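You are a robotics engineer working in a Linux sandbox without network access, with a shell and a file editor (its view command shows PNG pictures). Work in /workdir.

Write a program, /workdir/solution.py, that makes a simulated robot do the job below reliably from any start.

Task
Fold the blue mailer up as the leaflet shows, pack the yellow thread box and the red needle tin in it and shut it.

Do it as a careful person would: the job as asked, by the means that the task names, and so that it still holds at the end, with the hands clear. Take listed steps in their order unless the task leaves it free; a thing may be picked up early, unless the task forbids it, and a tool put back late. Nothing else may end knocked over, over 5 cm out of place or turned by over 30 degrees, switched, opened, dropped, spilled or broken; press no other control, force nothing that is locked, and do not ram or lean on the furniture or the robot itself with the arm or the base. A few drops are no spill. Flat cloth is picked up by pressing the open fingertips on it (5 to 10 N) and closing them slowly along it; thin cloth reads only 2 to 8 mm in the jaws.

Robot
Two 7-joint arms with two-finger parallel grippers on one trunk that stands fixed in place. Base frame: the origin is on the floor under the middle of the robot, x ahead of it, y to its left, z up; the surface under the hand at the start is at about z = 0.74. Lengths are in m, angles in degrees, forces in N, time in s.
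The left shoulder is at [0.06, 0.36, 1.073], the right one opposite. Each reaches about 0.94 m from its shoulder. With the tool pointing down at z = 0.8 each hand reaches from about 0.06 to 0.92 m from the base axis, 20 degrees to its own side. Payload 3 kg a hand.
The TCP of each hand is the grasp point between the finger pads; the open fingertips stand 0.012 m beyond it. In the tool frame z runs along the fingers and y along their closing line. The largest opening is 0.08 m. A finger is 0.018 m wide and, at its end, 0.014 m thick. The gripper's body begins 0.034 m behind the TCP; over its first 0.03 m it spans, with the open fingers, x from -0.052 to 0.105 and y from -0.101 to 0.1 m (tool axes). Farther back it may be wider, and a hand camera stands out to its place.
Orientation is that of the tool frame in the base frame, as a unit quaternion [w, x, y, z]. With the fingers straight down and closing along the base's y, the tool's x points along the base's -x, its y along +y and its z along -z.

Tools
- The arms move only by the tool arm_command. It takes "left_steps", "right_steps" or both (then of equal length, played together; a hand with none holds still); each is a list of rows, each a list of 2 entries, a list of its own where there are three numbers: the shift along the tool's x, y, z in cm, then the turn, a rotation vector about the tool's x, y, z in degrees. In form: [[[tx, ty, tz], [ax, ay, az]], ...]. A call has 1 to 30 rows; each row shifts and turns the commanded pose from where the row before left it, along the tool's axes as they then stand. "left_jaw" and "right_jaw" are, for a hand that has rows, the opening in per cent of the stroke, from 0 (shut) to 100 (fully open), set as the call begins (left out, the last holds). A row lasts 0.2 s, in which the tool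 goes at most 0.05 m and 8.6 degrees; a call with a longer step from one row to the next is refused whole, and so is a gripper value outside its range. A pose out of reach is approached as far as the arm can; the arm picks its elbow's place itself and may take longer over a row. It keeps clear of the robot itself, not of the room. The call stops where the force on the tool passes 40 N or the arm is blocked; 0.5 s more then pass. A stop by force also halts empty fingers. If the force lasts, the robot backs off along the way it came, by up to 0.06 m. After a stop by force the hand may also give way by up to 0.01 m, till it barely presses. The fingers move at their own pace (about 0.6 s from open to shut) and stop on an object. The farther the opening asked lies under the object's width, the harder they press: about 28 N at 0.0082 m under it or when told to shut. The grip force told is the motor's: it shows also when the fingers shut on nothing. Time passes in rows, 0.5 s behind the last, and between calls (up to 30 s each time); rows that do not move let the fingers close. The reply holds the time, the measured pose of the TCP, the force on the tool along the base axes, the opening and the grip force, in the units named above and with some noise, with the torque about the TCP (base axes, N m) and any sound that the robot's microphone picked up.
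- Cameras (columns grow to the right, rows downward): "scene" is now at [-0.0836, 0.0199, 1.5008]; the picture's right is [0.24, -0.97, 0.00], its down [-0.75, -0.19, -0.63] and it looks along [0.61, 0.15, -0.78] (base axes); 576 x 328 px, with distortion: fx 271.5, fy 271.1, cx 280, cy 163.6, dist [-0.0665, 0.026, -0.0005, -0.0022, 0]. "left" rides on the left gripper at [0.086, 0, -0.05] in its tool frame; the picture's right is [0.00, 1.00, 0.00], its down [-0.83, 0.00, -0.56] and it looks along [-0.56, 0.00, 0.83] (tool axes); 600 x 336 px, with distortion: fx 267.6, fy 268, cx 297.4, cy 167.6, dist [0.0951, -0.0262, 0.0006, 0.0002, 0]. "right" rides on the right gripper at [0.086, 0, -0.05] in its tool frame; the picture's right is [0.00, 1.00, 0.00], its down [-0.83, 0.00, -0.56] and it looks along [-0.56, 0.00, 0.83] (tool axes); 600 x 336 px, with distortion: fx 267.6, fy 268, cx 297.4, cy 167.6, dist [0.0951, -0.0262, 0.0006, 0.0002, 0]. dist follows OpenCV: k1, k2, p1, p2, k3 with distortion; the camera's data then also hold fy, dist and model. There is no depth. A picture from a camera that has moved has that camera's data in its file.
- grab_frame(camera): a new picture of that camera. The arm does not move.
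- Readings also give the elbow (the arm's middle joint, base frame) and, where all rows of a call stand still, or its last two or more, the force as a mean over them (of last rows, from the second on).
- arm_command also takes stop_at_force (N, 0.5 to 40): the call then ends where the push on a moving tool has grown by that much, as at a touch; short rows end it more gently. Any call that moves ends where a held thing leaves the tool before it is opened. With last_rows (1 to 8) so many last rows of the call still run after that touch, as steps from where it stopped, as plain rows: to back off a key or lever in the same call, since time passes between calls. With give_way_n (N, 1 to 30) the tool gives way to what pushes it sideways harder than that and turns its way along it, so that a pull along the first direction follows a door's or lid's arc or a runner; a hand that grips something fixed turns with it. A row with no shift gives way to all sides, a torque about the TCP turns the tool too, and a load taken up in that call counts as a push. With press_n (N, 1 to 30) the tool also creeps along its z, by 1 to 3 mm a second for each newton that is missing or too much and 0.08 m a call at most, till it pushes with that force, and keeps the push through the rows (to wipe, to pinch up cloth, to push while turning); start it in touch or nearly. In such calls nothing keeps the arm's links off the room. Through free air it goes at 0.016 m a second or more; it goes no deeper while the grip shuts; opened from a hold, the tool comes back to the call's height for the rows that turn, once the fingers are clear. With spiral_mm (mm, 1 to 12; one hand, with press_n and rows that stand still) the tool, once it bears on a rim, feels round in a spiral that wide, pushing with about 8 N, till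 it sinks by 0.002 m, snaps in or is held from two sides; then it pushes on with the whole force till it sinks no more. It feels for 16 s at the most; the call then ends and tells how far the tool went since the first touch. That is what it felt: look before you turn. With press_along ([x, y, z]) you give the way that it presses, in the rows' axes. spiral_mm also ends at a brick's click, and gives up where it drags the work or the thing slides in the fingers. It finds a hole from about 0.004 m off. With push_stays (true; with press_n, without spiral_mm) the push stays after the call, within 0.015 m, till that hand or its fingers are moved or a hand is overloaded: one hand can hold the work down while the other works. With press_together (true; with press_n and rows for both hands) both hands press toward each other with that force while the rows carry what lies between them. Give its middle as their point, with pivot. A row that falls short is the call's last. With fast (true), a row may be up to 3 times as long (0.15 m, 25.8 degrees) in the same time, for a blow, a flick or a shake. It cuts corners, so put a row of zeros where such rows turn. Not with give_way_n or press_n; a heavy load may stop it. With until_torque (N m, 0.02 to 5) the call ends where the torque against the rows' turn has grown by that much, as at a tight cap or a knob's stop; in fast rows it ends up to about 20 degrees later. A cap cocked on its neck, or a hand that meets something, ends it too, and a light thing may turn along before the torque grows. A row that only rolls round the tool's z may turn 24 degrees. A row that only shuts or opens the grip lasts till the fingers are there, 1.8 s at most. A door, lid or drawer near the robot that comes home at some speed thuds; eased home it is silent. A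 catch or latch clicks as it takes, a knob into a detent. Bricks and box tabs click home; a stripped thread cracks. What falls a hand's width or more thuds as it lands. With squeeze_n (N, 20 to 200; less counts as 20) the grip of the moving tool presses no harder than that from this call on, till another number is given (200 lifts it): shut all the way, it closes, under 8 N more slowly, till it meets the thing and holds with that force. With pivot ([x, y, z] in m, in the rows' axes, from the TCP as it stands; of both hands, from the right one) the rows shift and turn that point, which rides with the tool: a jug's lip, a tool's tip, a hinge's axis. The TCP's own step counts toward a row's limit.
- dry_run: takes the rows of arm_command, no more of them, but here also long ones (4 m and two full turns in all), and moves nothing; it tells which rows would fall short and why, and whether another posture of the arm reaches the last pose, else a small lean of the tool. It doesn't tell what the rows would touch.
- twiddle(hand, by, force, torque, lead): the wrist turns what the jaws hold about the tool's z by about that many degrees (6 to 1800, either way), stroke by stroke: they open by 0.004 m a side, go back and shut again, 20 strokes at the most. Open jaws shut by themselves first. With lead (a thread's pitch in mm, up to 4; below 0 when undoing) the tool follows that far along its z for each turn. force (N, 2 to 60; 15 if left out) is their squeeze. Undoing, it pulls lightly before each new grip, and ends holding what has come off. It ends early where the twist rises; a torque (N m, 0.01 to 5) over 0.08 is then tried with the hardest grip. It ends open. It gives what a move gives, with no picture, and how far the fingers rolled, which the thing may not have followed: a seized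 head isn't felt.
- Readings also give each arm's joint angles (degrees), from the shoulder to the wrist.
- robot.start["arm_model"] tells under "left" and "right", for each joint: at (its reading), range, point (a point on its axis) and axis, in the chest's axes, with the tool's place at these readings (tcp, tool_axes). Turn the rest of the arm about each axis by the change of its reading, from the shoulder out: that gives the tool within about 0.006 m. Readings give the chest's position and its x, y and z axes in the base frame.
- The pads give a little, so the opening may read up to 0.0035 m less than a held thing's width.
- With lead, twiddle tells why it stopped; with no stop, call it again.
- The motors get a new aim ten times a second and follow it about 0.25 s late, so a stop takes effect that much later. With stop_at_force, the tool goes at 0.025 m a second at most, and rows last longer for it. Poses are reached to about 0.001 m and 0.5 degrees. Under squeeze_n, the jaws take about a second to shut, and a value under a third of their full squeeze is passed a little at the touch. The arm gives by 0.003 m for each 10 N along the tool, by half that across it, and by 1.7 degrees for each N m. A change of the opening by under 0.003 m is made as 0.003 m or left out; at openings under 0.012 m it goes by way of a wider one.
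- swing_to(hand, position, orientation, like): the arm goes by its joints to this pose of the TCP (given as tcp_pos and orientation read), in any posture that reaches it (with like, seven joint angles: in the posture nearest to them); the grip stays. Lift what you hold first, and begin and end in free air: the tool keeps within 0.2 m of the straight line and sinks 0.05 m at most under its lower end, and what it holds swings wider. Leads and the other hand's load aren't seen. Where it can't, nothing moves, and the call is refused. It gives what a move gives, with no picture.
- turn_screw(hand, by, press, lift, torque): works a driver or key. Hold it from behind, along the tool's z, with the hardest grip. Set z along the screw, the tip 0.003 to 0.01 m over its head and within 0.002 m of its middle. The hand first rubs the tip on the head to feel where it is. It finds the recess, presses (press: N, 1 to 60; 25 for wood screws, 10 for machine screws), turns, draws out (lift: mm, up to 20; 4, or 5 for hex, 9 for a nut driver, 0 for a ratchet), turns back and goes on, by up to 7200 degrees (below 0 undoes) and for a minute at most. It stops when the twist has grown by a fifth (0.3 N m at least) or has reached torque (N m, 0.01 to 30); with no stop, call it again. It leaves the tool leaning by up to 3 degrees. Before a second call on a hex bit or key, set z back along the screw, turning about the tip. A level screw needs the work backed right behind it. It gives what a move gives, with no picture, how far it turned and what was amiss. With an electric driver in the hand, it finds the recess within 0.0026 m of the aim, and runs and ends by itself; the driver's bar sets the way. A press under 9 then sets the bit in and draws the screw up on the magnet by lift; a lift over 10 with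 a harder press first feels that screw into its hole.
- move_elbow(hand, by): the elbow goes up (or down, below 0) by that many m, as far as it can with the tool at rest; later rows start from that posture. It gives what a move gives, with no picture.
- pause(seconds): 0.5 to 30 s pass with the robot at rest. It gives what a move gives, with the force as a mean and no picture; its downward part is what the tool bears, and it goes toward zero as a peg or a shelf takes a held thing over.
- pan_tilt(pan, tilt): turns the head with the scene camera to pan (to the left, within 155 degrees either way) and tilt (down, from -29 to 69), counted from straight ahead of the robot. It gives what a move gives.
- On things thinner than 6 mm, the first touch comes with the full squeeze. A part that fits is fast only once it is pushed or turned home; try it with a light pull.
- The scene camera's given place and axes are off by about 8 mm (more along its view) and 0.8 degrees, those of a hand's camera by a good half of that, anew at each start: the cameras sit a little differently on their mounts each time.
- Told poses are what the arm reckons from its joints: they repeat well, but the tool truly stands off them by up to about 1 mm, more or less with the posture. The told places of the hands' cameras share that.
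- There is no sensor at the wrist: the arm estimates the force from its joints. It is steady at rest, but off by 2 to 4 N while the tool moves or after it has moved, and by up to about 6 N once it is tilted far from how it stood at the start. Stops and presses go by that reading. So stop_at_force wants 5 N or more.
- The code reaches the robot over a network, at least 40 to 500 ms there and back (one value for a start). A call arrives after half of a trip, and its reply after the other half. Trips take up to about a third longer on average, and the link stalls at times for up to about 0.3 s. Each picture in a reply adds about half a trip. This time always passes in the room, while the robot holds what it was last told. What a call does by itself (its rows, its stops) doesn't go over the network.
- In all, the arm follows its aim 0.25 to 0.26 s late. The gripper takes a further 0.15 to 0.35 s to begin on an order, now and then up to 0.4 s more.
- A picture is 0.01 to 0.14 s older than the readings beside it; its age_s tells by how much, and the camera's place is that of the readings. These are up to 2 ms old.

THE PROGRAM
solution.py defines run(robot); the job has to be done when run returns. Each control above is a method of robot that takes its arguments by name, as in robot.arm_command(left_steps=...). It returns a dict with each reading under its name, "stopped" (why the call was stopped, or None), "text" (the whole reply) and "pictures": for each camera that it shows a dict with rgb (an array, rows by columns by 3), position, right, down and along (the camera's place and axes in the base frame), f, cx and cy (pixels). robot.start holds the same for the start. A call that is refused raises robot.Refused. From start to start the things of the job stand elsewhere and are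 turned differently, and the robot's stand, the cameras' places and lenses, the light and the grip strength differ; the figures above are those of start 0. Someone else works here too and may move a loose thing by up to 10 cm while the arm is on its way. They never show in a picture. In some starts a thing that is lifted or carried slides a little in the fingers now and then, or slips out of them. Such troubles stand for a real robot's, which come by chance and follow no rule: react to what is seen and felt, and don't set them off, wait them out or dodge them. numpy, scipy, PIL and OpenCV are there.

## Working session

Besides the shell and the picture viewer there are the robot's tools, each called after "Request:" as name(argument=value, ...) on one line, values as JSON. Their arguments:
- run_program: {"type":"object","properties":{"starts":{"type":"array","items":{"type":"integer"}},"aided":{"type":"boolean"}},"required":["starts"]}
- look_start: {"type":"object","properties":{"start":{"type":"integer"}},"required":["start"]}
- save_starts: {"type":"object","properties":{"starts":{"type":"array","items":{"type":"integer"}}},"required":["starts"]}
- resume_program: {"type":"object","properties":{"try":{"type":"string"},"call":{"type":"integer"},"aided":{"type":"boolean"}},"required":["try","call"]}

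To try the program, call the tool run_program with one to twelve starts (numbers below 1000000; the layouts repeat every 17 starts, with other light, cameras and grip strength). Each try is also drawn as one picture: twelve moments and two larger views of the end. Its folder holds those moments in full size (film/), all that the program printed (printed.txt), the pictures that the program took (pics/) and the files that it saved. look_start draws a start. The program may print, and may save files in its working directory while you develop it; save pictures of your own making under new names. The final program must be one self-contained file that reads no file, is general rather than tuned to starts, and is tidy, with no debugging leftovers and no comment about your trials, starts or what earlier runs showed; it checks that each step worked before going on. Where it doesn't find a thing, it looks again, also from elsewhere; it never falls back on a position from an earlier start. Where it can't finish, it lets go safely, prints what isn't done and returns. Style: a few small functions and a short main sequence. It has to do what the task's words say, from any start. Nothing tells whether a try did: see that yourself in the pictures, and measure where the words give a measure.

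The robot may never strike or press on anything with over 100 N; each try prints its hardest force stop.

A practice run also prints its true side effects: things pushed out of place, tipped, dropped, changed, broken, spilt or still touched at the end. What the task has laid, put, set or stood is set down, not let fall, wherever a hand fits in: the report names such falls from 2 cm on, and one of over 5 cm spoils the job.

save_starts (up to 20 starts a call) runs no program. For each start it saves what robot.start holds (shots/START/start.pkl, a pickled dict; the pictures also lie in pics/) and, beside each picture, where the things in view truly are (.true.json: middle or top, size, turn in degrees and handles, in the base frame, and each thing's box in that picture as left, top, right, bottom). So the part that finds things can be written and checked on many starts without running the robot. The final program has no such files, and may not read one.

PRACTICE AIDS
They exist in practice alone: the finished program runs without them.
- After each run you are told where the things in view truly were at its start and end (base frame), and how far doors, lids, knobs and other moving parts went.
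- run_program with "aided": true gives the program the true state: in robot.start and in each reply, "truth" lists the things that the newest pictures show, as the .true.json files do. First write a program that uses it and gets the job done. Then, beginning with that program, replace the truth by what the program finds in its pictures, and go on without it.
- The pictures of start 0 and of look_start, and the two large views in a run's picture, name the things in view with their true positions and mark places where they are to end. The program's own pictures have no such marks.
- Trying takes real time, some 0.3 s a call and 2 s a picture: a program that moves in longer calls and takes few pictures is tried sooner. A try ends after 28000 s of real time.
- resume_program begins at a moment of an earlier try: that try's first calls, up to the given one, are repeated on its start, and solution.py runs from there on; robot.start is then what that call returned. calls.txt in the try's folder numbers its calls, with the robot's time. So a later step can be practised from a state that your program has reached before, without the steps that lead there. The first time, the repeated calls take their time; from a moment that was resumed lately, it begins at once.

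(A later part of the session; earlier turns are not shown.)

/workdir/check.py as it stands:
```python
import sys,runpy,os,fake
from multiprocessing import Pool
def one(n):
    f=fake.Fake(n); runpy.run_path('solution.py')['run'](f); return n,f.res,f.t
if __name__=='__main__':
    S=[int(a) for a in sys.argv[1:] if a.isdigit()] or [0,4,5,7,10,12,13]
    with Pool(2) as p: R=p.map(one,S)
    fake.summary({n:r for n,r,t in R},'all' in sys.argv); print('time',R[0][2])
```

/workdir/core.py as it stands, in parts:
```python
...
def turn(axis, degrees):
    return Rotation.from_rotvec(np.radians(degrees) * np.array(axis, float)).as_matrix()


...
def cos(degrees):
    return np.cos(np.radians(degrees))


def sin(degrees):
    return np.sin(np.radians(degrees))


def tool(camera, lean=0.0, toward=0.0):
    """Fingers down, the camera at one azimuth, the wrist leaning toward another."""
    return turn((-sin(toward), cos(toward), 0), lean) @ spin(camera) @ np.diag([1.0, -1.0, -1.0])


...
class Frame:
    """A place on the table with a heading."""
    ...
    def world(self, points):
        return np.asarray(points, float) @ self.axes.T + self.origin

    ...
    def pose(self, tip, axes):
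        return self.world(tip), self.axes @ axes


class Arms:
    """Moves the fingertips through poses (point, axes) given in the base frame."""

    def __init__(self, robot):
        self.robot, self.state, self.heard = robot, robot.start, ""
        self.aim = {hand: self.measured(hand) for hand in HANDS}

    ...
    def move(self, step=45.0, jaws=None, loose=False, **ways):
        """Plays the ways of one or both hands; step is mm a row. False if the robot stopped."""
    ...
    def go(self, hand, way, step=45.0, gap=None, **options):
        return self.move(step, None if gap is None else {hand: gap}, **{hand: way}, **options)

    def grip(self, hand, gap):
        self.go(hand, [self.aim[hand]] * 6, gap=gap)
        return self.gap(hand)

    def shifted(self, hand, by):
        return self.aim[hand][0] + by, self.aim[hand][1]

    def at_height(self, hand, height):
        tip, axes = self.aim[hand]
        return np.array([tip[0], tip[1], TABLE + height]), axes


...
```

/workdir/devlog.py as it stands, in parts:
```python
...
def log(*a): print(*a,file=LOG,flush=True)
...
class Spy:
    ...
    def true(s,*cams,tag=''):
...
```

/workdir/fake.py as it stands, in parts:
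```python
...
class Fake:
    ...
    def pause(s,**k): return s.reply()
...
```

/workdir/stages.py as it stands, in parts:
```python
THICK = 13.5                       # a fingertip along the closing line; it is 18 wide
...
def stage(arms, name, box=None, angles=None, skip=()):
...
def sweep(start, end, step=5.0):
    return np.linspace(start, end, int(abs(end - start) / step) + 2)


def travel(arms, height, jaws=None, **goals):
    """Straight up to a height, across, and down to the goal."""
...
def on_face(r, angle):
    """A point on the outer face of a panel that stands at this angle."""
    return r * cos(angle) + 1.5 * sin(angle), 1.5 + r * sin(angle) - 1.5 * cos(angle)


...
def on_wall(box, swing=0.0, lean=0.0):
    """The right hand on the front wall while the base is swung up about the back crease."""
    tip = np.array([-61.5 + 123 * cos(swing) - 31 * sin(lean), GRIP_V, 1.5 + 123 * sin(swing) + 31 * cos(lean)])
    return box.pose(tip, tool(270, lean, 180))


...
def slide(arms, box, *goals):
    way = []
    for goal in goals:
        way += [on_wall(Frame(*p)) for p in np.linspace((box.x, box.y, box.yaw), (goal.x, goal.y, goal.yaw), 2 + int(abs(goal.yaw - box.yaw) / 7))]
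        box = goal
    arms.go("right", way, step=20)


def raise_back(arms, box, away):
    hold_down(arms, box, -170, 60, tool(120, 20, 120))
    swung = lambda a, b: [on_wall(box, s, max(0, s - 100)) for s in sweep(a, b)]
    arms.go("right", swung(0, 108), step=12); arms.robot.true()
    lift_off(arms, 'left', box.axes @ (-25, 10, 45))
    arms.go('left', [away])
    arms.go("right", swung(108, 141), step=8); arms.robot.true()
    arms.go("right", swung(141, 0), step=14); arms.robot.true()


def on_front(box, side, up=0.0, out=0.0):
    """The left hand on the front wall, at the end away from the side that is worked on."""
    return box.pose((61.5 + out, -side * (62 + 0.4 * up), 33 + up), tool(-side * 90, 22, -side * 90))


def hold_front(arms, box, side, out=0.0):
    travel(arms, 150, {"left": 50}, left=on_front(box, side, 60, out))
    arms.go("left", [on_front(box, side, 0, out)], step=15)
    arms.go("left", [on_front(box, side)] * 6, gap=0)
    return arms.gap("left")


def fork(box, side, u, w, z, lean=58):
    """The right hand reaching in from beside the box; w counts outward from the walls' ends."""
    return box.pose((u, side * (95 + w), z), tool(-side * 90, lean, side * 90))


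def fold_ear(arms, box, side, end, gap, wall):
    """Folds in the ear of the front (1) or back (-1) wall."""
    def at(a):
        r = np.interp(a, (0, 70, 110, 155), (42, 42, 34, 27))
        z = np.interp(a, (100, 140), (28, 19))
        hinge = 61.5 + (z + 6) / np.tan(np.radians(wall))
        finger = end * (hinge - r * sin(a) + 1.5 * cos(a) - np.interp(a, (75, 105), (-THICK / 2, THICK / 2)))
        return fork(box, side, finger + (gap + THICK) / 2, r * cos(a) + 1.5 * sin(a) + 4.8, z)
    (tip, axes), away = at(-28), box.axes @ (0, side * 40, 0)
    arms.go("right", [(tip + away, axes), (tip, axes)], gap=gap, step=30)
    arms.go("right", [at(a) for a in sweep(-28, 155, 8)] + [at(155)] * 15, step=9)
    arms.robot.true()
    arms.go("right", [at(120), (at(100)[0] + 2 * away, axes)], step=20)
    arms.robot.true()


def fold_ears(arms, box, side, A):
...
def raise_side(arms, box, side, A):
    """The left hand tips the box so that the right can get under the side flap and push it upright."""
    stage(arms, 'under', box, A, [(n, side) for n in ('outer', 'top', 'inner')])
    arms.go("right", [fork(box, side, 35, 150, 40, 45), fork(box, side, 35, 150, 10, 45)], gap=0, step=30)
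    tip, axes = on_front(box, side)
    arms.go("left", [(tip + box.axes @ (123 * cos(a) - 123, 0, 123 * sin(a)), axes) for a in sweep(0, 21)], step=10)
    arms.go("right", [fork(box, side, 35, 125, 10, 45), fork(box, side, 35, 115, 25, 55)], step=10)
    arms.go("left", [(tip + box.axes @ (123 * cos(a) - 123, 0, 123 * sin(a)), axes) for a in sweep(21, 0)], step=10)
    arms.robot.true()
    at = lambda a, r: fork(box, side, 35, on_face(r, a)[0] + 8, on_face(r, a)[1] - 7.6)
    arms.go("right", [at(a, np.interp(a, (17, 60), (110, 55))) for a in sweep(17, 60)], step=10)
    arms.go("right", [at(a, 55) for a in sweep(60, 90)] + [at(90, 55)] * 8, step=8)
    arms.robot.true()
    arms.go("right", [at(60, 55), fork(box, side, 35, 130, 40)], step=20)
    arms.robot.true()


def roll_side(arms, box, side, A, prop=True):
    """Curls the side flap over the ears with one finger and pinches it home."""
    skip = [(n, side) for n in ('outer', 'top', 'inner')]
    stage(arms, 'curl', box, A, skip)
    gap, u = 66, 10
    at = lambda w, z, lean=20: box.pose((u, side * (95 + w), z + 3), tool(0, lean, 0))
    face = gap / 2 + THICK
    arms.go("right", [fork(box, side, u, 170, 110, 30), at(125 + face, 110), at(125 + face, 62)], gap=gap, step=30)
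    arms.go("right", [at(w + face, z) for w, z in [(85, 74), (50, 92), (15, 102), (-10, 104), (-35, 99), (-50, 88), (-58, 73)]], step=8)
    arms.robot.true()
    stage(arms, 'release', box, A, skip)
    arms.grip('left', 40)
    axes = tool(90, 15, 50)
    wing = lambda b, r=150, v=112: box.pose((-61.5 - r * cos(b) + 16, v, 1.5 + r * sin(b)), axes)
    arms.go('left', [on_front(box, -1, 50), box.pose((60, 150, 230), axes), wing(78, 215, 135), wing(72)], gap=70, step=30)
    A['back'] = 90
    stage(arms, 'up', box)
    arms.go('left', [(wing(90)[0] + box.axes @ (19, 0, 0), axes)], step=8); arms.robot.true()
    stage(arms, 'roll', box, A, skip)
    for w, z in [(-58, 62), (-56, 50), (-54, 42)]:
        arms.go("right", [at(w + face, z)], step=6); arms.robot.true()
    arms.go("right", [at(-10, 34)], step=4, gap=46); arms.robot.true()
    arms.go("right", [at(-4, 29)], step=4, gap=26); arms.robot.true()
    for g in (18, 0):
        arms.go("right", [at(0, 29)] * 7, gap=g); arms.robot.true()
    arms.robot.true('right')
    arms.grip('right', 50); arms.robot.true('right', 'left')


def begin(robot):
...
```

```bash
cd /workdir; cat $(ls -d runs/* | tail -1)/log.txt
```

```text
  1 TRUE look [ 589. -159.    1.] dyaw -5 tilt 0 
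== front
  2    3s R 100.5,-149.6,219.5 f2,1,-1 g80.0 
  3    6s L -45.3,50.4,12.3 f0,0,2 g80.0 
  4    9s L -43.6,50.1,6.1 f-6,6,21 g80.0 
  5   12s L -43.5,49.9,6.1 f-6,5,19 g80.0 R 145.9,-44.5,8.1 f1,0,0 g0.0 
  6   14s L -43.4,49.9,6.1 f-6,4,21 g80.0 R 144.7,-44.2,1.0 f1,-0,1 g0.0 STOP row 7 (right hand): changed by as much as was asked
  7   16s L -43.5,49.7,6.1 f-6,4,21 g80.0 R 138.6,-45.1,1.2 f1,-1,-1 g0.0 STOP row 8 (right hand): changed by as much as was asked
edge [ 63.1 -45.    1. ]
  8   17s L -43.9,49.6,6.1 f-6,4,21 g80.0 R 136.9,-46.2,1.4 f10,-2,-1 g0.0 
  9   21s L -44.0,49.4,6.1 f-6,4,20 g80.0 R 116.5,-46.8,47.2 f8,-3,-1 g0.0 
 10 TRUE  [-0.8 -2.1  1. ] dyaw -1 tilt 0 F=48
 11   23s L -43.8,49.3,6.1 f-6,3,20 g80.0 R 147.6,-44.8,8.1 f0,-1,-2 g0.0 
 12 TRUE  [-0.8 -2.1  1. ] dyaw -1 tilt 0 F=20
 13   28s L -43.8,49.3,6.1 f-5,3,20 g80.0 R 35.8,-44.7,34.4 f5,2,10 g0.0 
 15 TRUE  [-0.8 -2.1  1. ] dyaw -1 tilt 0 F=142 fe-=-17 fe+=-17
 16   46s L -43.7,49.3,6.1 f-5,3,20 g80.0 R 107.0,-45.2,81.2 f-1,0,-1 g0.0 
 17 TRUE  [-0.8 -2.1  1. ] dyaw -1 tilt 0 F=85 fe-=-5 fe+=-5
 18   48s L -43.7,49.2,6.1 f-5,2,21 g80.0 R 73.2,-55.3,33.1 f-1,0,0 g80.0 
 19   50s L -43.6,49.2,6.1 f-5,3,20 g80.0 R 61.1,-55.2,32.3 f1,1,-1 g2.9 
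 20   51s L -44.2,50.6,40.8 f0,-0,0 g80.0 
 21 TRUE  [-0.7 -3.1  2. ] dyaw 0 tilt 0 F=90 fe-=-5 fe+=-5
== slide
 22   54s L -34.3,268.4,309.5 f-1,-0,-0 g80.0 
 23   56s R 166.3,-30.7,32.3 f-1,0,-1 g2.9 
== back
 24 TRUE  [ 0. -3.  2.] dyaw 0 tilt 0 F=90 fe-=-5 fe+=-5
 25   59s L -170.6,59.7,13.4 f-0,-0,2 g80.0 
 26   61s L -169.2,60.4,6.0 f-3,4,20 g80.0 
 27   67s L -169.2,60.3,6.0 f-3,4,19 g80.0 R -103.4,-55.4,150.6 f6,-1,4 g2.9 
 28 TRUE  [-80.  -3.  61.] dyaw 0 tilt 107 F=-9 B=106 fe-=-5 fe+=-5 O+=-4
 29   68s L -194.9,70.5,41.2 f1,-0,-0 g80.0 
 30   70s L -112.1,259.8,310.1 f0,-2,-0 g80.0 
 31   74s R -178.4,-55.2,105.9 f-4,0,10 g2.9 
 32 TRUE  [-110.   -3.   44.] dyaw 0 tilt 140 F=-8 B=138 Lid=3 fe-=-5 fe+=-6 O-=-2 O+=-2
 33   81s R 61.4,-55.1,32.4 f1,1,5 g2.9 
 34 TRUE  [-1. -3.  2.] dyaw 0 tilt 0 F=89 B=59 fe-=-5 fe+=-6
== drag
 35   84s R -101.1,-55.6,32.5 f2,2,1 g2.9 
 36 TRUE look [-164.   -3.    2.] dyaw 0 tilt 0 F=89 B=58 fe-=-5 fe+=-6
== handover
 37   87s L 62.2,86.1,93.5 f-2,0,2 g49.9 
 38   89s L 61.8,62.0,33.5 f0,-1,2 g49.9 
 39   91s L 61.9,62.0,33.7 f1,-1,2 g2.9 
gap 2.9
 40   94s R 62.8,-52.3,32.7 f2,1,0 g39.9 
 41   96s R 89.6,-180.0,149.9 f1,1,-0 g39.9 
 42 TRUE look [ 0. -1.  2.] dyaw 0 tilt 0 F=89 B=58 fe-=-5 fe+=-6
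== to ears
 43  103s R 124.8,-195.4,49.7 f-0,1,0 g69.9 
== fe
 44  104s R 130.7,-136.6,28.1 f2,-2,-1 g69.9 
 45  111s R 82.8,-76.1,18.7 f-2,-1,-2 g70.1 
 46  113s R 82.8,-76.1,18.7 f-2,-1,-1 g70.1 
 47 TRUE  [1. 0. 2.] dyaw 1 tilt 0 F=89 B=58 fe-=148 fe+=-6
 48  115s R 62.4,-175.3,28.3 f2,0,-1 g69.9 
 49 TRUE  [0. 0. 2.] dyaw 0 tilt 0 F=89 B=59 fe-=84 fe+=-6
== be
 50  118s R -61.8,-136.4,28.6 f2,-0,-0 g69.9 
 51  124s R -11.0,-76.0,19.5 f2,-2,-0 g69.4 
 52  127s R -11.1,-75.9,19.4 f2,-1,0 g69.4 
 53 TRUE  [-2.  2.  2.] dyaw -1 tilt 0 F=88 B=60 fe-=139 fe+=-6
 54  129s R 6.8,-175.3,28.0 f1,-0,1 g69.9 
 55 TRUE  [0. 0. 2.] dyaw 0 tilt 0 F=89 B=60 fe-=84 fe+=-6 be-=84
== under
 56  131s R 35.2,-245.6,10.4 f1,0,-0 g0.0 
 57  132s L 54.0,61.6,77.5 f-2,-2,0 g2.9 
 58  134s R 34.7,-211.4,25.6 f-1,-3,-3 g0.0 
 59  136s L 61.7,62.2,33.9 f-2,-1,3 g2.9 
 60 TRUE  [0. 0. 2.] dyaw 0 tilt 0 F=89 B=60 fe-=84 fe+=-6 be-=84 O-=13 T-=7 I-=6
 61  140s R 35.8,-137.6,45.2 f1,-3,0 g10.0 STOP row 12 (right hand): passed its limit at 40 N 
 62  144s R 35.6,-104.4,48.5 f1,-3,1 g0.0 
 63 TRUE  [0. 3. 2.] dyaw 0 tilt 1 F=88 B=60 fe-=89 fe+=-6 be-=88 O-=87
 64  146s R 34.7,-224.4,39.8 f0,-0,1 g0.0 
 65 TRUE  [0. 3. 2.] dyaw 0 tilt 1 F=88 B=60 fe-=84 fe+=-6 be-=84 O-=43
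== curl
 66  153s R 9.6,-265.5,112.5 f2,-1,0 g65.8 
 67  156s R 10.0,-265.7,65.6 f1,-0,-0 g65.8 
 68  162s R 10.2,-83.2,77.6 f1,-2,4 g65.3 
 69 TRUE  [-1.  5.  2.] dyaw 0 tilt 0 F=88 B=60 fe-=90 fe+=-6 O-=90 T-=32 I-=56
== release
 70  165s L 62.0,64.4,34.1 f1,-1,1 g40.0 
 71  169s L -92.8,110.8,143.9 f0,1,-0 g70.1 
== up
 72  172s L -27.0,111.5,151.9 f-1,-1,2 g70.1 
 73 TRUE  [-6.  5.  1.] dyaw 5 tilt 0 F=61 B=61 fe-=92 fe+=-6 O-=88 T-=35 I-=54
== roll
 74  173s R 10.1,-82.4,68.2 f-2,1,7 g65.5 
 75 TRUE  [-6.  5.  1.] dyaw 5 tilt 0 F=61 B=61 fe-=92 fe+=-6 O-=90 T-=21 I-=79
 76  174s R 10.8,-84.6,62.1 f-6,0,23 g65.4 
 77 TRUE  [-6.  5.  1.] dyaw 5 tilt 0 F=62 B=61 fe-=90 fe+=-6 O-=90 T-=12 I-=96
 78  176s R 13.0,-84.7,62.6 f-0,1,8 g65.5 STOP row 2 (right hand): passed its limit at 45 N 
 79 TRUE  [-4.  4.  1.] dyaw 5 tilt 0 F=62 B=62 fe-=91 fe+=-6 O-=90 T-=15 I-=91
 80  178s R 15.4,-83.5,63.4 f0,1,9 g46.0 STOP row 6 (right hand): passed its limit at 45 N 
 81 TRUE  [-1. -4.  1.] dyaw 5 tilt 0 F=62 B=62 fe-=91 fe+=-6 O-=90 T-=14 I-=92
 82  180s R 18.4,-84.7,64.5 f-0,-1,10 g48.9 STOP row 6 (right hand): passed its limit at 47 N 
 83 TRUE  [6. 0. 1.] dyaw 2 tilt 0 F=62 B=62 fe-=92 O-=90 T-=13 I-=92
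 84  181s R 21.1,-87.9,69.6 f1,-0,4 g27.9 STOP row 2 (right hand): passed its limit at 60 N 
 85 TRUE  [9. 1. 1.] dyaw 2 tilt 0 F=62 B=62 fe-=93 O-=91 T-=17 I-=86
 86  182s R 22.6,-86.9,72.6 f2,1,7 g33.3 STOP row 2 (right hand): passed its limit at 50 N 
 87 TRUE  [10. 16.  1.] dyaw 2 tilt 0 F=61 B=62 fe-=90 O-=88 T-=21 I-=80
 88 TRUE  [10. 16.  1.] dyaw 2 tilt 0 F=61 B=62 fe-=89 O-=87 T-=22 I-=79
 89  187s R 22.5,-87.8,74.8 f-1,-1,2 g49.9 
 91 TRUE  [10. 19.  1.] dyaw 2 tilt 0 F=60 B=62 fe-=91 be-=90 O-=89 T-=22 I-=69
```

```bash
cd /workdir; ls runs/035_start8/*.png | head -40; python3 - <<'E'
import cv2,numpy as np
fs=['s069_scene','s073_scene','s077_scene','s091_left']
ims=[]
for f in fs:
    im=cv2.imread(f'runs/035_start8/{f}.png')
    if im is None: continue
    if 'scene' in f: im=im[70:250,260:500]
    ims.append(cv2.resize(im,(720,540),interpolation=cv2.INTER_CUBIC))
while len(ims)<4: ims.append(ims[0]*0)
cv2.imwrite('pics/a.png',np.vstack([np.hstack(ims[:2]),np.hstack(ims[2:])]))
E
```

```text
runs/035_start8/film.png
runs/035_start8/s001_scene.png
runs/035_start8/s010_scene.png
runs/035_start8/s012_scene.png
runs/035_start8/s015_scene.png
runs/035_start8/s017_scene.png
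runs/035_start8/s021_scene.png
runs/035_start8/s024_scene.png
runs/035_start8/s028_scene.png
runs/035_start8/s032_scene.png
runs/035_start8/s034_scene.png
runs/035_start8/s036_scene.png
runs/035_start8/s042_scene.png
runs/035_start8/s047_scene.png
runs/035_start8/s049_scene.png
runs/035_start8/s053_scene.png
runs/035_start8/s055_scene.png
runs/035_start8/s060_scene.png
runs/035_start8/s063_scene.png
runs/035_start8/s065_scene.png
runs/035_start8/s069_scene.png
runs/035_start8/s073_scene.png
runs/035_start8/s075_scene.png
runs/035_start8/s077_scene.png
runs/035_start8/s079_scene.png
runs/035_start8/s081_scene.png
runs/035_start8/s083_scene.png
runs/035_start8/s085_scene.png
runs/035_start8/s087_scene.png
runs/035_start8/s088_right.png
runs/035_start8/s090_right.png
runs/035_start8/s091_left.png
```

View /workdir/pics/a.png

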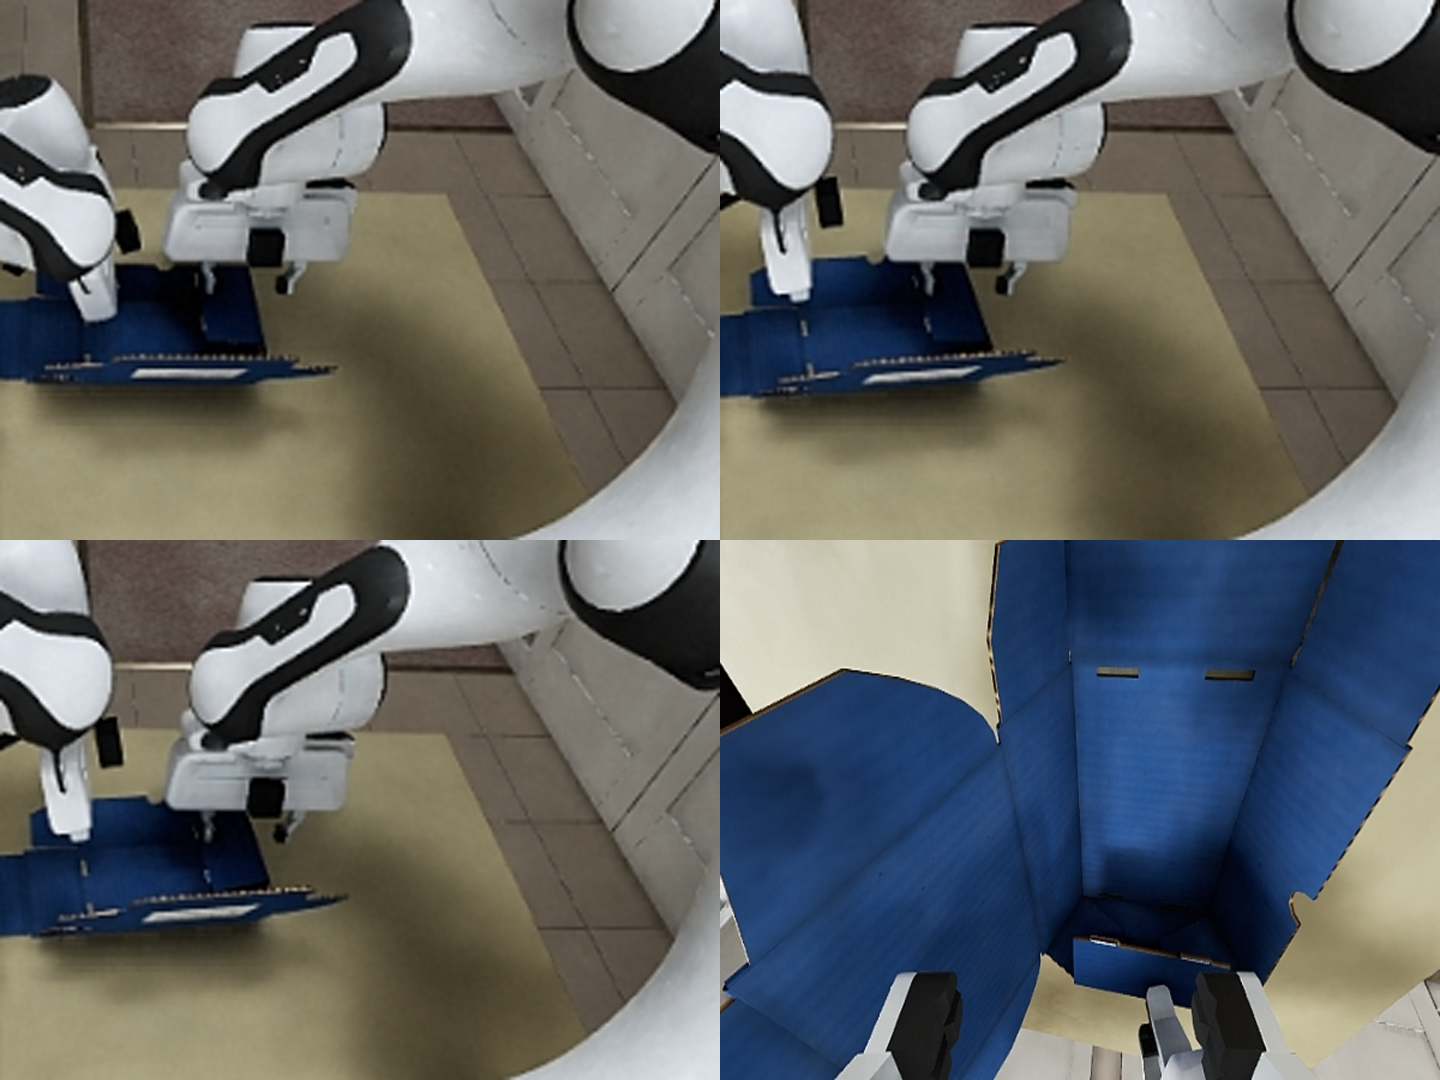

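```bash
cd /workdir
grep TRUE runs/030_start8/log.txt; echo; cat runs/031_start8/log.txt | cut -c1-150; sed -n '/^def run/,$p' runs/031_start8/solution.py
```

```text
  1 TRUE look [ 587. -152.   50.] dyaw 0 tilt 128 F=-8 B=128 fe+=-7
  3 TRUE  [-109.   -3.   44.] dyaw 0 tilt 147 F=-14 B=138 Lid=9 fe+=-7 O-=-3 O+=-3
  5 TRUE  [-112.   -3.   45.] dyaw 0 tilt 164 F=-28 B=140 Lid=24 fe+=-7 be+=-4 O-=-2 O+=-2
  7 TRUE  [-116.   -4.   42.] dyaw 0 tilt 178 F=-39 B=140 Lid=38 fe+=-7 be+=-7
  9 TRUE  [-122.   -4.   38.] dyaw 0 tilt 170 F=-48 B=142 Lid=49 fe+=-7 be+=-10
 11 TRUE  [-122.   -4.   38.] dyaw 0 tilt 170 F=-48 B=142 Lid=49 fe+=-7
 13 TRUE  [-67.  -3.  61.] dyaw 0 tilt 104 F=-15 B=104 Lid=20 fe+=-7
 15 TRUE  [-23.  -3.  57.] dyaw 0 tilt 64 F=27 B=68 Lid=20 fe+=-7
 17 TRUE  [-1. -3.  1.] dyaw 0 tilt 0 F=88 B=67 Lid=20 fe+=-7
 19 TRUE  [-1. -3.  1.] dyaw 0 tilt 0 F=88 B=67 Lid=20 fe+=-7

  1 TRUE look [ 587. -152.   50.] dyaw 0 tilt 128 F=-8 B=128 fe+=-7
== back
  2   65s L -87.2,85.8,56.5 f-1,-2,0 g0.0 R -156.0,-54.9,123.8 f-1,1,6 g2.9 
  3   67s L -94.0,85.3,40.3 f0,-1,3 g0.0 R -175.3,-54.8,105.7 f0,2,10 g2.9 
  4 TRUE  [-108.   -3.   45.] dyaw 0 tilt 140 F=-9 B=137 Lid=4 fe+=-7 O-=-2 O+=-2
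  5   70s L -97.0,84.8,39.4 f-1,2,15 g0.0 R -187.6,-54.7,95.9 f-6,0,24 g4.0 
  6 TRUE  [-113.   -3.   44.] dyaw 0 tilt 147 F=-7 B=139 Lid=8 fe+=-7 O-=-4 O+=-4
  7   72s L -99.5,84.9,39.3 f-0,4,30 g0.0 R -197.4,-54.7,79.9 f-8,1,25 g10.2 
  8 TRUE  [-115.   -3.   44.] dyaw 0 tilt 150 F=12 B=140 Lid=11 fe+=-7 be+=-2 O+=-4
  9   74s L -100.3,83.9,41.3 f-2,-0,8 g10.0 R -199.6,-53.4,76.4 f-4,4,10 g3.2 STOP row 5 (left hand): passed its limit at 43 N 
 10 TRUE  [-120.   -1.   44.] dyaw 0 tilt 165 F=-24 B=140 Lid=26 fe+=-7 be+=-4
 12 TRUE  [-120.   -1.   45.] dyaw 0 tilt 166 F=-24 B=139 Lid=26 fe+=-7 be+=-4
 13   75s L -80.7,84.7,58.3 f-1,1,2 g0.0 R -199.3,-53.8,75.3 f-4,3,7 g2.9 
 14   77s L -59.8,249.9,259.7 f1,-0,-0 g0.0 
 15   81s R -81.8,-56.2,148.1 f1,1,1 g2.9 
 16 TRUE  [-69.  -5.  62.] dyaw 0 tilt 102 F=-13 B=102 Lid=14 fe+=-7
 17   84s R 3.4,-56.6,136.5 f2,0,8 g2.9 
 18 TRUE  [-26.  -5.  56.] dyaw 0 tilt 61 F=28 B=68 Lid=14 fe+=-7
 19   88s R 60.9,-58.0,27.5 f-2,-0,9 g2.9 
 20 TRUE  [-2. -6.  1.] dyaw 0 tilt 0 F=87 B=67 Lid=14 fe+=-7
 22 TRUE  [-2. -6.  1.] dyaw 0 tilt 0 F=87 B=67 Lid=14 fe+=-7
def run(robot):
    robot, arms, look, box, L = begin(robot)
    box = Frame(690, 241 - 390, 0)
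    stage(arms, 'back', box)
    right = lambda s: on_wall(box, s, np.interp(s, (100, 140, 170), (0, 40, 52)))
    axes = tool(0, 12, 0)
    def left(s, off=0):
        r, z = on_face(56, s)
        return box.pose((-61.5 + r + 9, 85, z + off + 2), axes)
    arms.go('left', [box.pose((-60, 150, 220), axes), left(130, 60), left(130, 10)], gap=0)
    for a, b, off in ((130, 140, 0), (140, 148, -2), (148, 156, -4), (156, 163, -6), (163, 170, -7)):
        ok = arms.move(step=3, loose=True, left=[left(b, off)], right=[right(b)]); robot.true('scene')
        if not ok: break
    robot.true('left', 'right')
    lift_off(arms, 'left', (20, 0, 20))
    arms.go('left', [box.pose((-60, 250, 260), axes)])
    for a, b in ((b, 100), (100, 60), (60, 0)):
        arms.go("right", [right(s) for s in sweep(a, b)], step=14); robot.true()
    robot.true('left', 'right')
```

```bash
cd /workdir; cat > exp.py <<'E'


def run(robot):
    robot, arms, look, box, L = begin(robot)
    stage(arms, 'B', box)
    axes = tool(90, 15, 50)
    wing = lambda b, r=150, v=112: box.pose((-61.5 - r * cos(b) + 35, v, 1.5 + r * sin(b)), axes)
    arms.go('left', [box.pose((-80, 200, 260), axes), wing(60, 150, 180), wing(60)], gap=70, step=30)
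    robot.true()
    for b, wait in ((90, 1), (98, 1), (98, 20)):
        arms.go('left', [wing(a) for a in sweep(60, b)], step=12); robot.pause(seconds=wait); robot.true()
        arms.go('left', [wing(a) for a in sweep(b, 60)], step=12); robot.true()
        robot.pause(seconds=8); robot.true()
E
cat core.py devlog.py stages.py exp.py > solution.py
```

```text
(no output)
```

Request:
resume_program(try="027_start8", call=47, aided=true)

```text
start 8: the program ran to its end; ended at 165 s after 24 calls; force stops 0; side effects: mend box front is still touched; picture: runs/036_start8/film.png
truly, at the start (base frame, m): blue mailer middle [0.589, -0.159, 0.741], turned 85.0 degrees; yellow thread box middle [0.545, 0.286, 0.754], turned 113.0 degrees; blue mailer inside top [0.585, -0.159, 0.743], turned 85.0 degrees; red needle tin middle [0.626, 0.325, 0.753], turned 120.0 degrees; mailer leaflet middle [0.328, 0.241, 0.873], turned 93.0 degrees; blue mailer front wall middle [0.681, -0.166, 0.741], turned to 0.0 degrees (shut 90.0, open 0.0); blue mailer back wall middle [0.496, -0.152, 0.741], turned to -0.0 degrees (shut 90.0, open 0.0); blue mailer left outer wall middle [0.578, -0.289, 0.741], turned to 0.0 degrees (shut 90.0, open 0.0); blue mailer left front ear middle [0.67, -0.288, 0.741], turned to -0.0 degrees (shut 90.0, open 0.0); blue mailer right outer wall middle [0.599, -0.029, 0.741], turned to 0.0 degrees (shut 90.0, open 0.0); blue mailer left wall top middle [0.576, -0.323, 0.741], turned to 0.0 degrees (shut 90.0, open 0.0); blue mailer left back ear middle [0.488, -0.274, 0.741], turned to 0.0 degrees (shut 90.0, open 0.0); posting tray middle [0.586, 0.305, 0.746], turned 116.0 degrees; blue mailer right front ear middle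 [0.69, -0.044, 0.741], turned to -0.0 degrees (shut 90.0, open 0.0); blue mailer right back ear middle [0.507, -0.03, 0.741], turned to 0.0 degrees (shut 90.0, open 0.0); blue mailer right wall top middle [0.602, 0.005, 0.741], turned to 0.0 degrees (shut 90.0, open 0.0)
truly, at the end (base frame, m): blue mailer middle [0.688, -0.152, 0.741], turned 90.0 degrees; yellow thread box middle [0.545, 0.286, 0.754], turned 113.0 degrees; blue mailer inside top [0.684, -0.152, 0.743], turned 90.0 degrees; red needle tin middle [0.626, 0.325, 0.753], turned 120.0 degrees; blue mailer right lid wing middle [0.588, -0.047, 0.86], turned to 38.3 degrees (shut 90.0, open 0.0); blue mailer front wall middle [0.75, -0.152, 0.773], turned to 88.6 degrees (shut 90.0, open 0.0); blue mailer left front ear middle [0.75, -0.274, 0.772], turned to 0.0 degrees (shut 90.0, open 0.0); blue mailer left outer wall middle [0.688, -0.282, 0.742], turned to 0.3 degrees (shut 90.0, open 0.0); blue mailer right back ear middle [0.613, -0.03, 0.769], turned to 0.0 degrees (shut 90.0, open 0.0); blue mailer lid middle [0.575, -0.153, 0.853], turned to -0.6 degrees (shut 90.0, open 0.0); blue mailer left wall top middle [0.688, -0.317, 0.742], turned to -0.0 degrees (shut 90.0, open 0.0); blue mailer tuck flap middle [0.538, -0.153, 0.933], turned to -1.3 degrees (shut 90.0, open 0.0); blue mailer back wall middle [0.613, -0.152, 0.77], turned to 65.7 degrees (shut 90.0, open 0.0); blue mailer left back ear middle [0.614, -0.275, 0.769], turned to 0.0 degrees (shut 90.0, open 0.0); blue mailer left inner wall middle [0.689, -0.351, 0.742], turned to -0.0 degrees (shut 90.0, open 0.0); blue mailer right outer wall middle [0.687, -0.022, 0.742], turned to 0.0 degrees (shut 90.0, open 0.0)
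truly, parts that move: blue mailer front wall turns from 90 (shut) to 0 (open) degrees: 0 at the start, 0 to 89.2 on the way, 88.6 at the end; blue mailer back wall turns from 90 (shut) to 0 (open) degrees: -0 at the start, -0 to 87.3 on the way, 65.7 at the end; blue mailer left outer wall turns from 90 (shut) to 0 (open) degrees: 0 at the start, 0 to 0.4 on the way, 0.3 at the end; blue mailer left front ear turns from 90 (shut) to 0 (open) degrees: -0 at the start, -0 to -0 on the way, 0 at the end; blue mailer right outer wall turns from 90 (shut) to 0 (open) degrees: 0 at the start, 0 to 0 on the way, 0 at the end; blue mailer left wall top turns from 90 (shut) to 0 (open) degrees: 0 at the start, 0 to 0 on the way, -0 at the end; blue mailer left back ear turns from 90 (shut) to 0 (open) degrees: 0 at the start, 0 to 0 on the way, 0 at the end; blue mailer right front ear turns from 90 (shut) to 0 (open) degrees: -0 at the start, -7 to -0 on the way, -7 at the end
```

```bash
cd /workdir; cat $(ls -d runs/* | tail -1)/log.txt
```

```text
  1 TRUE look [ 688. -152.    1.] dyaw 0 tilt 0 F=89 B=67 fe+=-7
== B
  2   92s L -101.6,113.3,130.4 f-2,0,0 g70.1 
  3 TRUE  [-1.  0.  1.] dyaw 0 tilt 0 F=89 B=67
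  4   94s L -28.7,112.6,150.0 f-7,-1,2 g70.9 
  6 TRUE  [2. 1. 2.] dyaw -1 tilt 0 F=89 B=87 Lid=-4 Tuck=-14 fe+=-7 W+=35
  7   98s L -101.1,113.4,130.8 f-0,-1,1 g70.1 
  8 TRUE  [0. 0. 2.] dyaw 0 tilt 0 F=89 B=78 W+=16
 10 TRUE  [0. 0. 2.] dyaw 0 tilt 0 F=89 B=78 W+=16
 11  112s L -6.3,113.0,148.5 f-2,2,-1 g70.3 
 13 TRUE  [1. 1. 2.] dyaw 0 tilt 0 F=89 B=85 Lid=-3 Tuck=-5 fe+=-7 W+=68
 14  117s L -101.8,113.1,130.6 f2,-1,-0 g70.1 
 15 TRUE  [0. 0. 2.] dyaw 0 tilt 0 F=89 B=71 W+=35
 17 TRUE  [0. 0. 2.] dyaw 0 tilt 0 F=89 B=71 W+=35
 18  131s L -6.3,113.0,148.9 f-3,0,2 g70.3 
 20 TRUE  [0. 0. 2.] dyaw 0 tilt 0 F=89 B=83 Tuck=-4 fe+=-7 W+=68
 21  155s L -101.1,112.9,131.1 f1,-1,2 g70.1 
 22 TRUE  [0. 0. 1.] dyaw 0 tilt 0 F=89 B=66 W+=38
 24 TRUE  [0. 0. 1.] dyaw 0 tilt 0 F=89 B=66 W+=38
```

```bash
cd /workdir
cp stages.py stages_v3.py
python3 - <<'E'
s=open('core.py').read()
s=s.replace('''        return self.world(tip), self.axes @ axes
''','''        return self.world(tip), self.axes @ axes

    def tipped(self, u, degrees):
        """The same frame with its front raised about the line across the table at u."""
        frame = Frame(self.x, self.y, self.yaw)
        frame.axes = self.axes @ turn((0, -1, 0), degrees)
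        frame.origin = self.world((u, 0, 0)) - u * frame.axes[:, 0]
        return frame
''')
open('core.py','w').write(s)
s=open('stages.py').read()
i=s.index('def raise_back'); j=s.index('def on_front')
s=s[:i]+s[j:]
i=s.index('def fold_ear(')
s=s[:i]+'''def tip_up(arms, box, side, pivot, start, end):
    arms.go("left", [on_front(box.tipped(pivot, a), side) for a in sweep(start, end, 3)], step=20)


def raise_back(arms, box, side, A):
    """The left hand lifts the blank so that the right can get under the lid's wing and swing it up."""
    stage(arms, 'to wing', box, A)
    travel(arms, 130, {"right": 0}, right=fork(box, side, -178, 80, 20))
    stage(arms, 'lift', box)
    tip_up(arms, box, side, -300, 0, 21)
    arms.robot.true()
    arms.go("right", [fork(box, side, -178, 19, 20)], step=12)
    arms.robot.true()
    tip_up(arms, box, side, -300, 21, 0)
    arms.robot.true()
    def at(b):
        r, z = on_face(122, b)
        under = np.interp(b, (22, 90), (26, THICK))
        return fork(box, side, -61.5 - r - under * sin(b) + np.interp(b, (22, 50), (7, 0)), 19, z - under * cos(b))
    stage(arms, 'swing', box)
    for a, b in ((22, 50), (50, 80), (80, 108)):
        arms.go("right", [at(x) for x in sweep(a, b)], step=14)
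        arms.robot.true()
    arms.robot.pause(seconds=10)
    arms.go("right", [at(x) for x in sweep(108, 50)], step=20)
    arms.go("right", [arms.shifted("right", box.axes @ (0, side * 70, 0))])
    arms.robot.true()
    A['back'] = 58


'''+s[i:]
s=s.replace('''    tip, axes = on_front(box, side)
    arms.go("left", [(tip + box.axes @ (123 * cos(a) - 123, 0, 123 * sin(a)), axes) for a in sweep(0, 21)], step=10)
''','''    tip_up(arms, box, side, -61.5, 0, 17)
''').replace('''    arms.go("left", [(tip + box.axes @ (123 * cos(a) - 123, 0, 123 * sin(a)), axes) for a in sweep(21, 0)], step=10)
''','''    tip_up(arms, box, side, -61.5, 17, 0)
''')
i=s.index("    axes = tool(90, 15, 50)"); j=s.index("    stage(arms, 'roll'")
s=s[:i]+'''    axes = tool(*TUCK_AXES)
    top = lambda b, up=-20: box.pose((-72 - 238 * cos(b), TUCK_V, 238 * sin(b) + up), axes)
    arms.go('left', [on_front(box, -1, 60), box.pose((40, 110, 270), axes), top(90, 35), top(60, 65), top(42, 50), top(42)], gap=40, step=45)
    arms.robot.true()
    A['back'] = 90
    stage(arms, 'up', box)
    for a, b in ((42, 75), (75, 90), (90, 97)):
        arms.go('left', [top(x) for x in sweep(a, b)], step=14, gap=0); arms.robot.true()
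'''+s[j:]
s=s.replace("def roll_side","TUCK_AXES, TUCK_V = (160, 20, 90), 50\n\n\ndef roll_side")
open('stages.py','w').write(s)
E
cat > exp.py <<'E'


def run(robot):
    robot, arms, look, box, L = begin(robot)
    fake = type(robot.r).__name__ == 'Fake'
    if fake:
        arms.move(left=[box.pose((-44, 50, 40), tool(135, 22, 135))], right=[on_wall(box)], jaws={'right': 3})
    stage(arms, 'slide', box)
    away = ((L[0] + 250, L[1] - 130, 1050), tool(120))
    arms.go('left', [arms.shifted('left', box.axes @ (0, 130, 110)), away])
    A = dict(front=90)
    D = Frame(L[0] + 200, L[1] - 390, 0)
    slide(arms, box, Frame(box.x, box.y, 0), D)
    box = look(D)
    stage(arms, 'handover', box, A)
    log('gap', hold_front(arms, box, -1))
    arms.grip('right', 40)
    arms.go('right', [arms.at_height('right', 100), box.pose((90, -180, 150), tool(270))])
    box = look(box)
    raise_back(arms, box, -1, A)
    fold_ears(arms, box, -1, A)
    raise_side(arms, box, -1, A)
    roll_side(arms, box, -1, A)
E
cat core.py devlog.py stages.py exp.py > solution.py; OMP_NUM_THREADS=1 python3 check.py 8;  OMP_NUM_THREADS=1 python3 check.py 0 4 7 12 13 16
```

```text
start         
slide         
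handover       Lbox=6(s8)
to wing        Rtab=9(s8)
lift           Rtab=9(s8)
swing          Rtab=11(s8)
to ears       
fe             Rtab=8(s8) Rbox=7(s8)
be             Rtab=8(s8) Rbox=2(s8)
under          Lbox=6(s8)
curl           hands=24(s8)
release        Lleaf=-4(s8) Lbox=6(s8) hands=7(s8)
up             Lleaf=-5(s8) hands=-6(s8)
roll           Rbox=4(s8) hands=-8(s8)
time 135.99999999999997
start          Lleaf=8(s0) hands=10(s7)
slide          Lleaf=2(s0)
handover       Lerr=-5(s13) Lj4=27(s13) Lleaf=-2(s13) Lbox=6(s12)
to wing        Rtab=9(s12)
lift           Lerr=-5(s13) Lj4=27(s13) Lleaf=-2(s13) Rtab=9(s12)
swing          Rtab=11(s12)
to ears       
fe             Rtab=8(s12) Rbox=7(s12)
be             Rtab=8(s12) Rbox=1(s7)
under          Lerr=-8(s13) Lj4=30(s13) Lleaf=-1(s13) Lbox=6(s12)
curl           hands=23(s0)
release        Lerr=-8(s13) Lj4=38(s13) Lleaf=-7(s16) Lbox=6(s12) hands=-22(s7)
up             Lleaf=-7(s16) hands=-15(s4)
roll           Rbox=3(s0) hands=-20(s4)
time 138.19999999999996
```

```bash
cd /workdir; cat core.py devlog.py stages.py > lib.py; cat > scan2.py <<'E'
import fake,itertools,copy,sys
from multiprocessing import Pool
from lib import *
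import lib
lib.log=lambda *a:None
def prep(n):
    f=fake.Fake(n); arms=Arms(f); L=1000*np.array(f.L[0]); box=Frame(L[0]+200,L[1]-390,0)
    arms.move(left=[on_front(box,-1,60)],right=[box.pose((10,-84,76),tool(0,20,0))],jaws={'right':66})
    return f,arms,box
P={n:prep(n) for n in (0,4,7,12,13,16)}
def ev(c):
    cam,lean,to,v,r,up=c; out={}
    for n,(f,arms,box) in P.items():
        j0,cmd0,aim0=dict(f.j),dict(f.cmd),dict(arms.aim); f.res={}; f.stage='x'
        axes=tool(cam,lean,to); top=lambda b:box.pose((-72-r*cos(b),v,r*sin(b)+up),axes)
        arms.go('left',[top(90)],gap=0); f.res={}
        arms.go('left',[top(95),top(70),top(46)])
        for k,x in f.res['x'].items():
            if k in('Lerr','Llim','Lleaf','hands','Lj4'): out[k]=min(out.get(k,(1e9,)),(round(x),n))
        f.j,f.cmd,arms.aim=j0,cmd0,aim0
    return c,out
if __name__=='__main__':
    C=[(cam,lean,to,v,238,-20) for cam in (0,90,180) for lean,to in ((0,0),(20,90),(25,50),(25,0),(35,90)) for v in (20,65)]
    with Pool(2) as p:
        for c,o in sorted(p.map(ev,C),key=lambda x:-min(x[1]['Lleaf'][0],x[1]['hands'][0]))[:10]: print(c,o)
E
time OMP_NUM_THREADS=1 python3 scan2.py
```

```text
(90, 25, 50, 65, 238, -20) {'Lerr': (0, 0), 'Llim': (30, 0), 'Lj4': (64, 13), 'Lleaf': (-10, 16), 'hands': (-5, 7)}
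(90, 20, 90, 65, 238, -20) {'Lerr': (0, 0), 'Llim': (23, 0), 'Lj4': (83, 13), 'Lleaf': (-19, 12), 'hands': (9, 7)}
(90, 0, 0, 65, 238, -20) {'Lerr': (0, 0), 'Llim': (32, 0), 'Lj4': (60, 13), 'Lleaf': (4, 13), 'hands': (-23, 7)}
(90, 20, 90, 20, 238, -20) {'Lerr': (0, 0), 'Llim': (29, 0), 'Lj4': (71, 13), 'Lleaf': (2, 12), 'hands': (-23, 7)}
(180, 35, 90, 65, 238, -20) {'Lerr': (0, 0), 'Llim': (26, 0), 'Lj4': (92, 13), 'Lleaf': (-26, 4), 'hands': (-11, 13)}
(0, 20, 90, 65, 238, -20) {'Lerr': (0, 0), 'Llim': (23, 0), 'Lj4': (82, 13), 'Lleaf': (-12, 12), 'hands': (-28, 4)}
(180, 20, 90, 65, 238, -20) {'Lerr': (0, 0), 'Llim': (23, 0), 'Lj4': (83, 13), 'Lleaf': (-12, 12), 'hands': (-28, 4)}
(90, 25, 0, 65, 238, -20) {'Lerr': (-32, 13), 'Llim': (21, 13), 'Lj4': (27, 13), 'Lleaf': (2, 13), 'hands': (-30, 7)}
(90, 25, 50, 20, 238, -20) {'Lerr': (0, 0), 'Llim': (36, 0), 'Lj4': (45, 13), 'Lleaf': (8, 16), 'hands': (-37, 4)}
(180, 35, 90, 20, 238, -20) {'Lerr': (0, 0), 'Llim': (33, 0), 'Lj4': (83, 13), 'Lleaf': (-33, 4), 'hands': (-38, 4)}
real	1m10.906s
user	1m54.457s
sys	0m18.023s
```

```bash
cd /workdir; python3 - <<'E'
s=open('scan2.py').read()
s=s.replace("box=Frame(L[0]+200,L[1]-390,0)","box=Frame(L[0]+DX,L[1]+DY,YAW)").replace("def prep","DX,DY,YAW=map(float,sys.argv[1:4])\ndef prep")
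s=s.replace("top(46)","top(52)").replace("arms.go('left',[top(95),top(70),top(52)])","arms.go('left',[top(70),top(52)])")
s=s.replace("C=[(cam,lean,to,v,238,-20) for cam in (0,90,180) for lean,to in ((0,0),(20,90),(25,50),(25,0),(35,90)) for v in (20,65)]","C=[(cam,lean,to,v,r,up) for cam in (60,90) for lean,to in ((15,90),(15,50),(28,60),(28,30)) for v,r,up in ((108,165,-15),(70,238,-20))]")
s=s.replace("[:10]","[:5]").replace("(0,4,7,12,13,16)","(4,7,12,13,16)")
open('scan2.py','w').write(s)
E
for a in "200 -390 0" "230 -390 0" "200 -410 -12"; do echo $a; OMP_NUM_THREADS=1 python3 scan2.py $a; done
```

```text
200 -390 0
(90, 28, 30, 108, 165, -15) {'Lerr': (0, 4), 'Llim': (42, 16), 'Lj4': (79, 13), 'Lleaf': (10, 16), 'hands': (57, 7)}
(90, 15, 50, 108, 165, -15) {'Lerr': (0, 4), 'Llim': (35, 16), 'Lj4': (90, 13), 'Lleaf': (1, 16), 'hands': (59, 7)}
(60, 15, 90, 70, 238, -20) {'Lerr': (0, 4), 'Llim': (30, 16), 'Lj4': (94, 13), 'Lleaf': (15, 16), 'hands': (-3, 7)}
(60, 28, 60, 70, 238, -20) {'Lerr': (0, 4), 'Llim': (33, 16), 'Lj4': (90, 13), 'Lleaf': (6, 7), 'hands': (-3, 7)}
(60, 28, 30, 108, 165, -15) {'Lerr': (0, 4), 'Llim': (42, 16), 'Lj4': (79, 13), 'Lleaf': (-6, 7), 'hands': (44, 7)}
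230 -390 0
(90, 28, 30, 108, 165, -15) {'Lerr': (0, 4), 'Llim': (46, 13), 'Lj4': (69, 13), 'Lleaf': (29, 13), 'hands': (58, 7)}
(90, 15, 50, 108, 165, -15) {'Lerr': (0, 4), 'Llim': (39, 16), 'Lj4': (83, 13), 'Lleaf': (26, 13), 'hands': (59, 7)}
(90, 28, 30, 70, 238, -20) {'Lerr': (0, 4), 'Llim': (45, 13), 'Lj4': (60, 13), 'Lleaf': (19, 16), 'hands': (17, 7)}
(90, 15, 50, 70, 238, -20) {'Lerr': (0, 4), 'Llim': (40, 16), 'Lj4': (75, 13), 'Lleaf': (10, 13), 'hands': (19, 7)}
(90, 28, 60, 108, 165, -15) {'Lerr': (0, 4), 'Llim': (37, 16), 'Lj4': (89, 13), 'Lleaf': (2, 16), 'hands': (86, 7)}
200 -410 -12
(90, 28, 30, 70, 238, -20) {'Lerr': (0, 4), 'Llim': (42, 13), 'Lj4': (53, 13), 'Lleaf': (30, 16), 'hands': (25, 7)}
(90, 15, 50, 70, 238, -20) {'Lerr': (0, 4), 'Llim': (37, 16), 'Lj4': (75, 13), 'Lleaf': (20, 16), 'hands': (24, 7)}
(90, 28, 60, 70, 238, -20) {'Lerr': (0, 4), 'Llim': (35, 16), 'Lj4': (79, 13), 'Lleaf': (12, 7), 'hands': (44, 7)}
(90, 15, 90, 70, 238, -20) {'Lerr': (0, 4), 'Llim': (30, 16), 'Lj4': (88, 13), 'Lleaf': (8, 16), 'hands': (29, 7)}
(90, 28, 30, 108, 165, -15) {'Lerr': (0, 4), 'Llim': (42, 13), 'Lj4': (60, 13), 'Lleaf': (7, 7), 'hands': (62, 7)}
```

```bash
cd /workdir; python3 - <<'E'
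s=open('stages.py').read()
i=s.index("    axes = tool(*TUCK_AXES)"); j=s.index("    stage(arms, 'roll'")
s=s[:i]+'''    axes = tool(90, 15, 50)
    top = lambda b, up=-22: box.pose((-61.5 + 38 - 167 * cos(b), 108, 167 * sin(b) + up), axes)
    arms.go('left', [on_front(box, -1, 60), box.pose((30, 130, 210), axes), top(50, 55), top(50)], gap=80, step=45)
    arms.robot.true()
    A['back'] = 90
    stage(arms, 'up', box)
    for a, b in ((50, 75), (75, 90), (90, 95)):
        arms.go('left', [top(x) for x in sweep(a, b)], step=14); arms.robot.true()
'''+s[j:]
s=s.replace("TUCK_AXES, TUCK_V = (160, 20, 90), 50\n\n\n","")
open('stages.py','w').write(s)
E
cat core.py devlog.py stages.py exp.py > solution.py; OMP_NUM_THREADS=1 python3 check.py 8 | tail -4; sed -n 19,23p runs/035_start8/calls.txt | cut -c1-150
```

```text
release        Lleaf=26(s8) Lbox=6(s8) hands=24(s8)
up             Lleaf=26(s8)
roll           Rbox=4(s8)
time 131.00000000000003
19 49.9 s arm_command
20 51.1 s arm_command
21 51.2 s grab_frame
22 53.8 s arm_command
23 55.8 s arm_command
```

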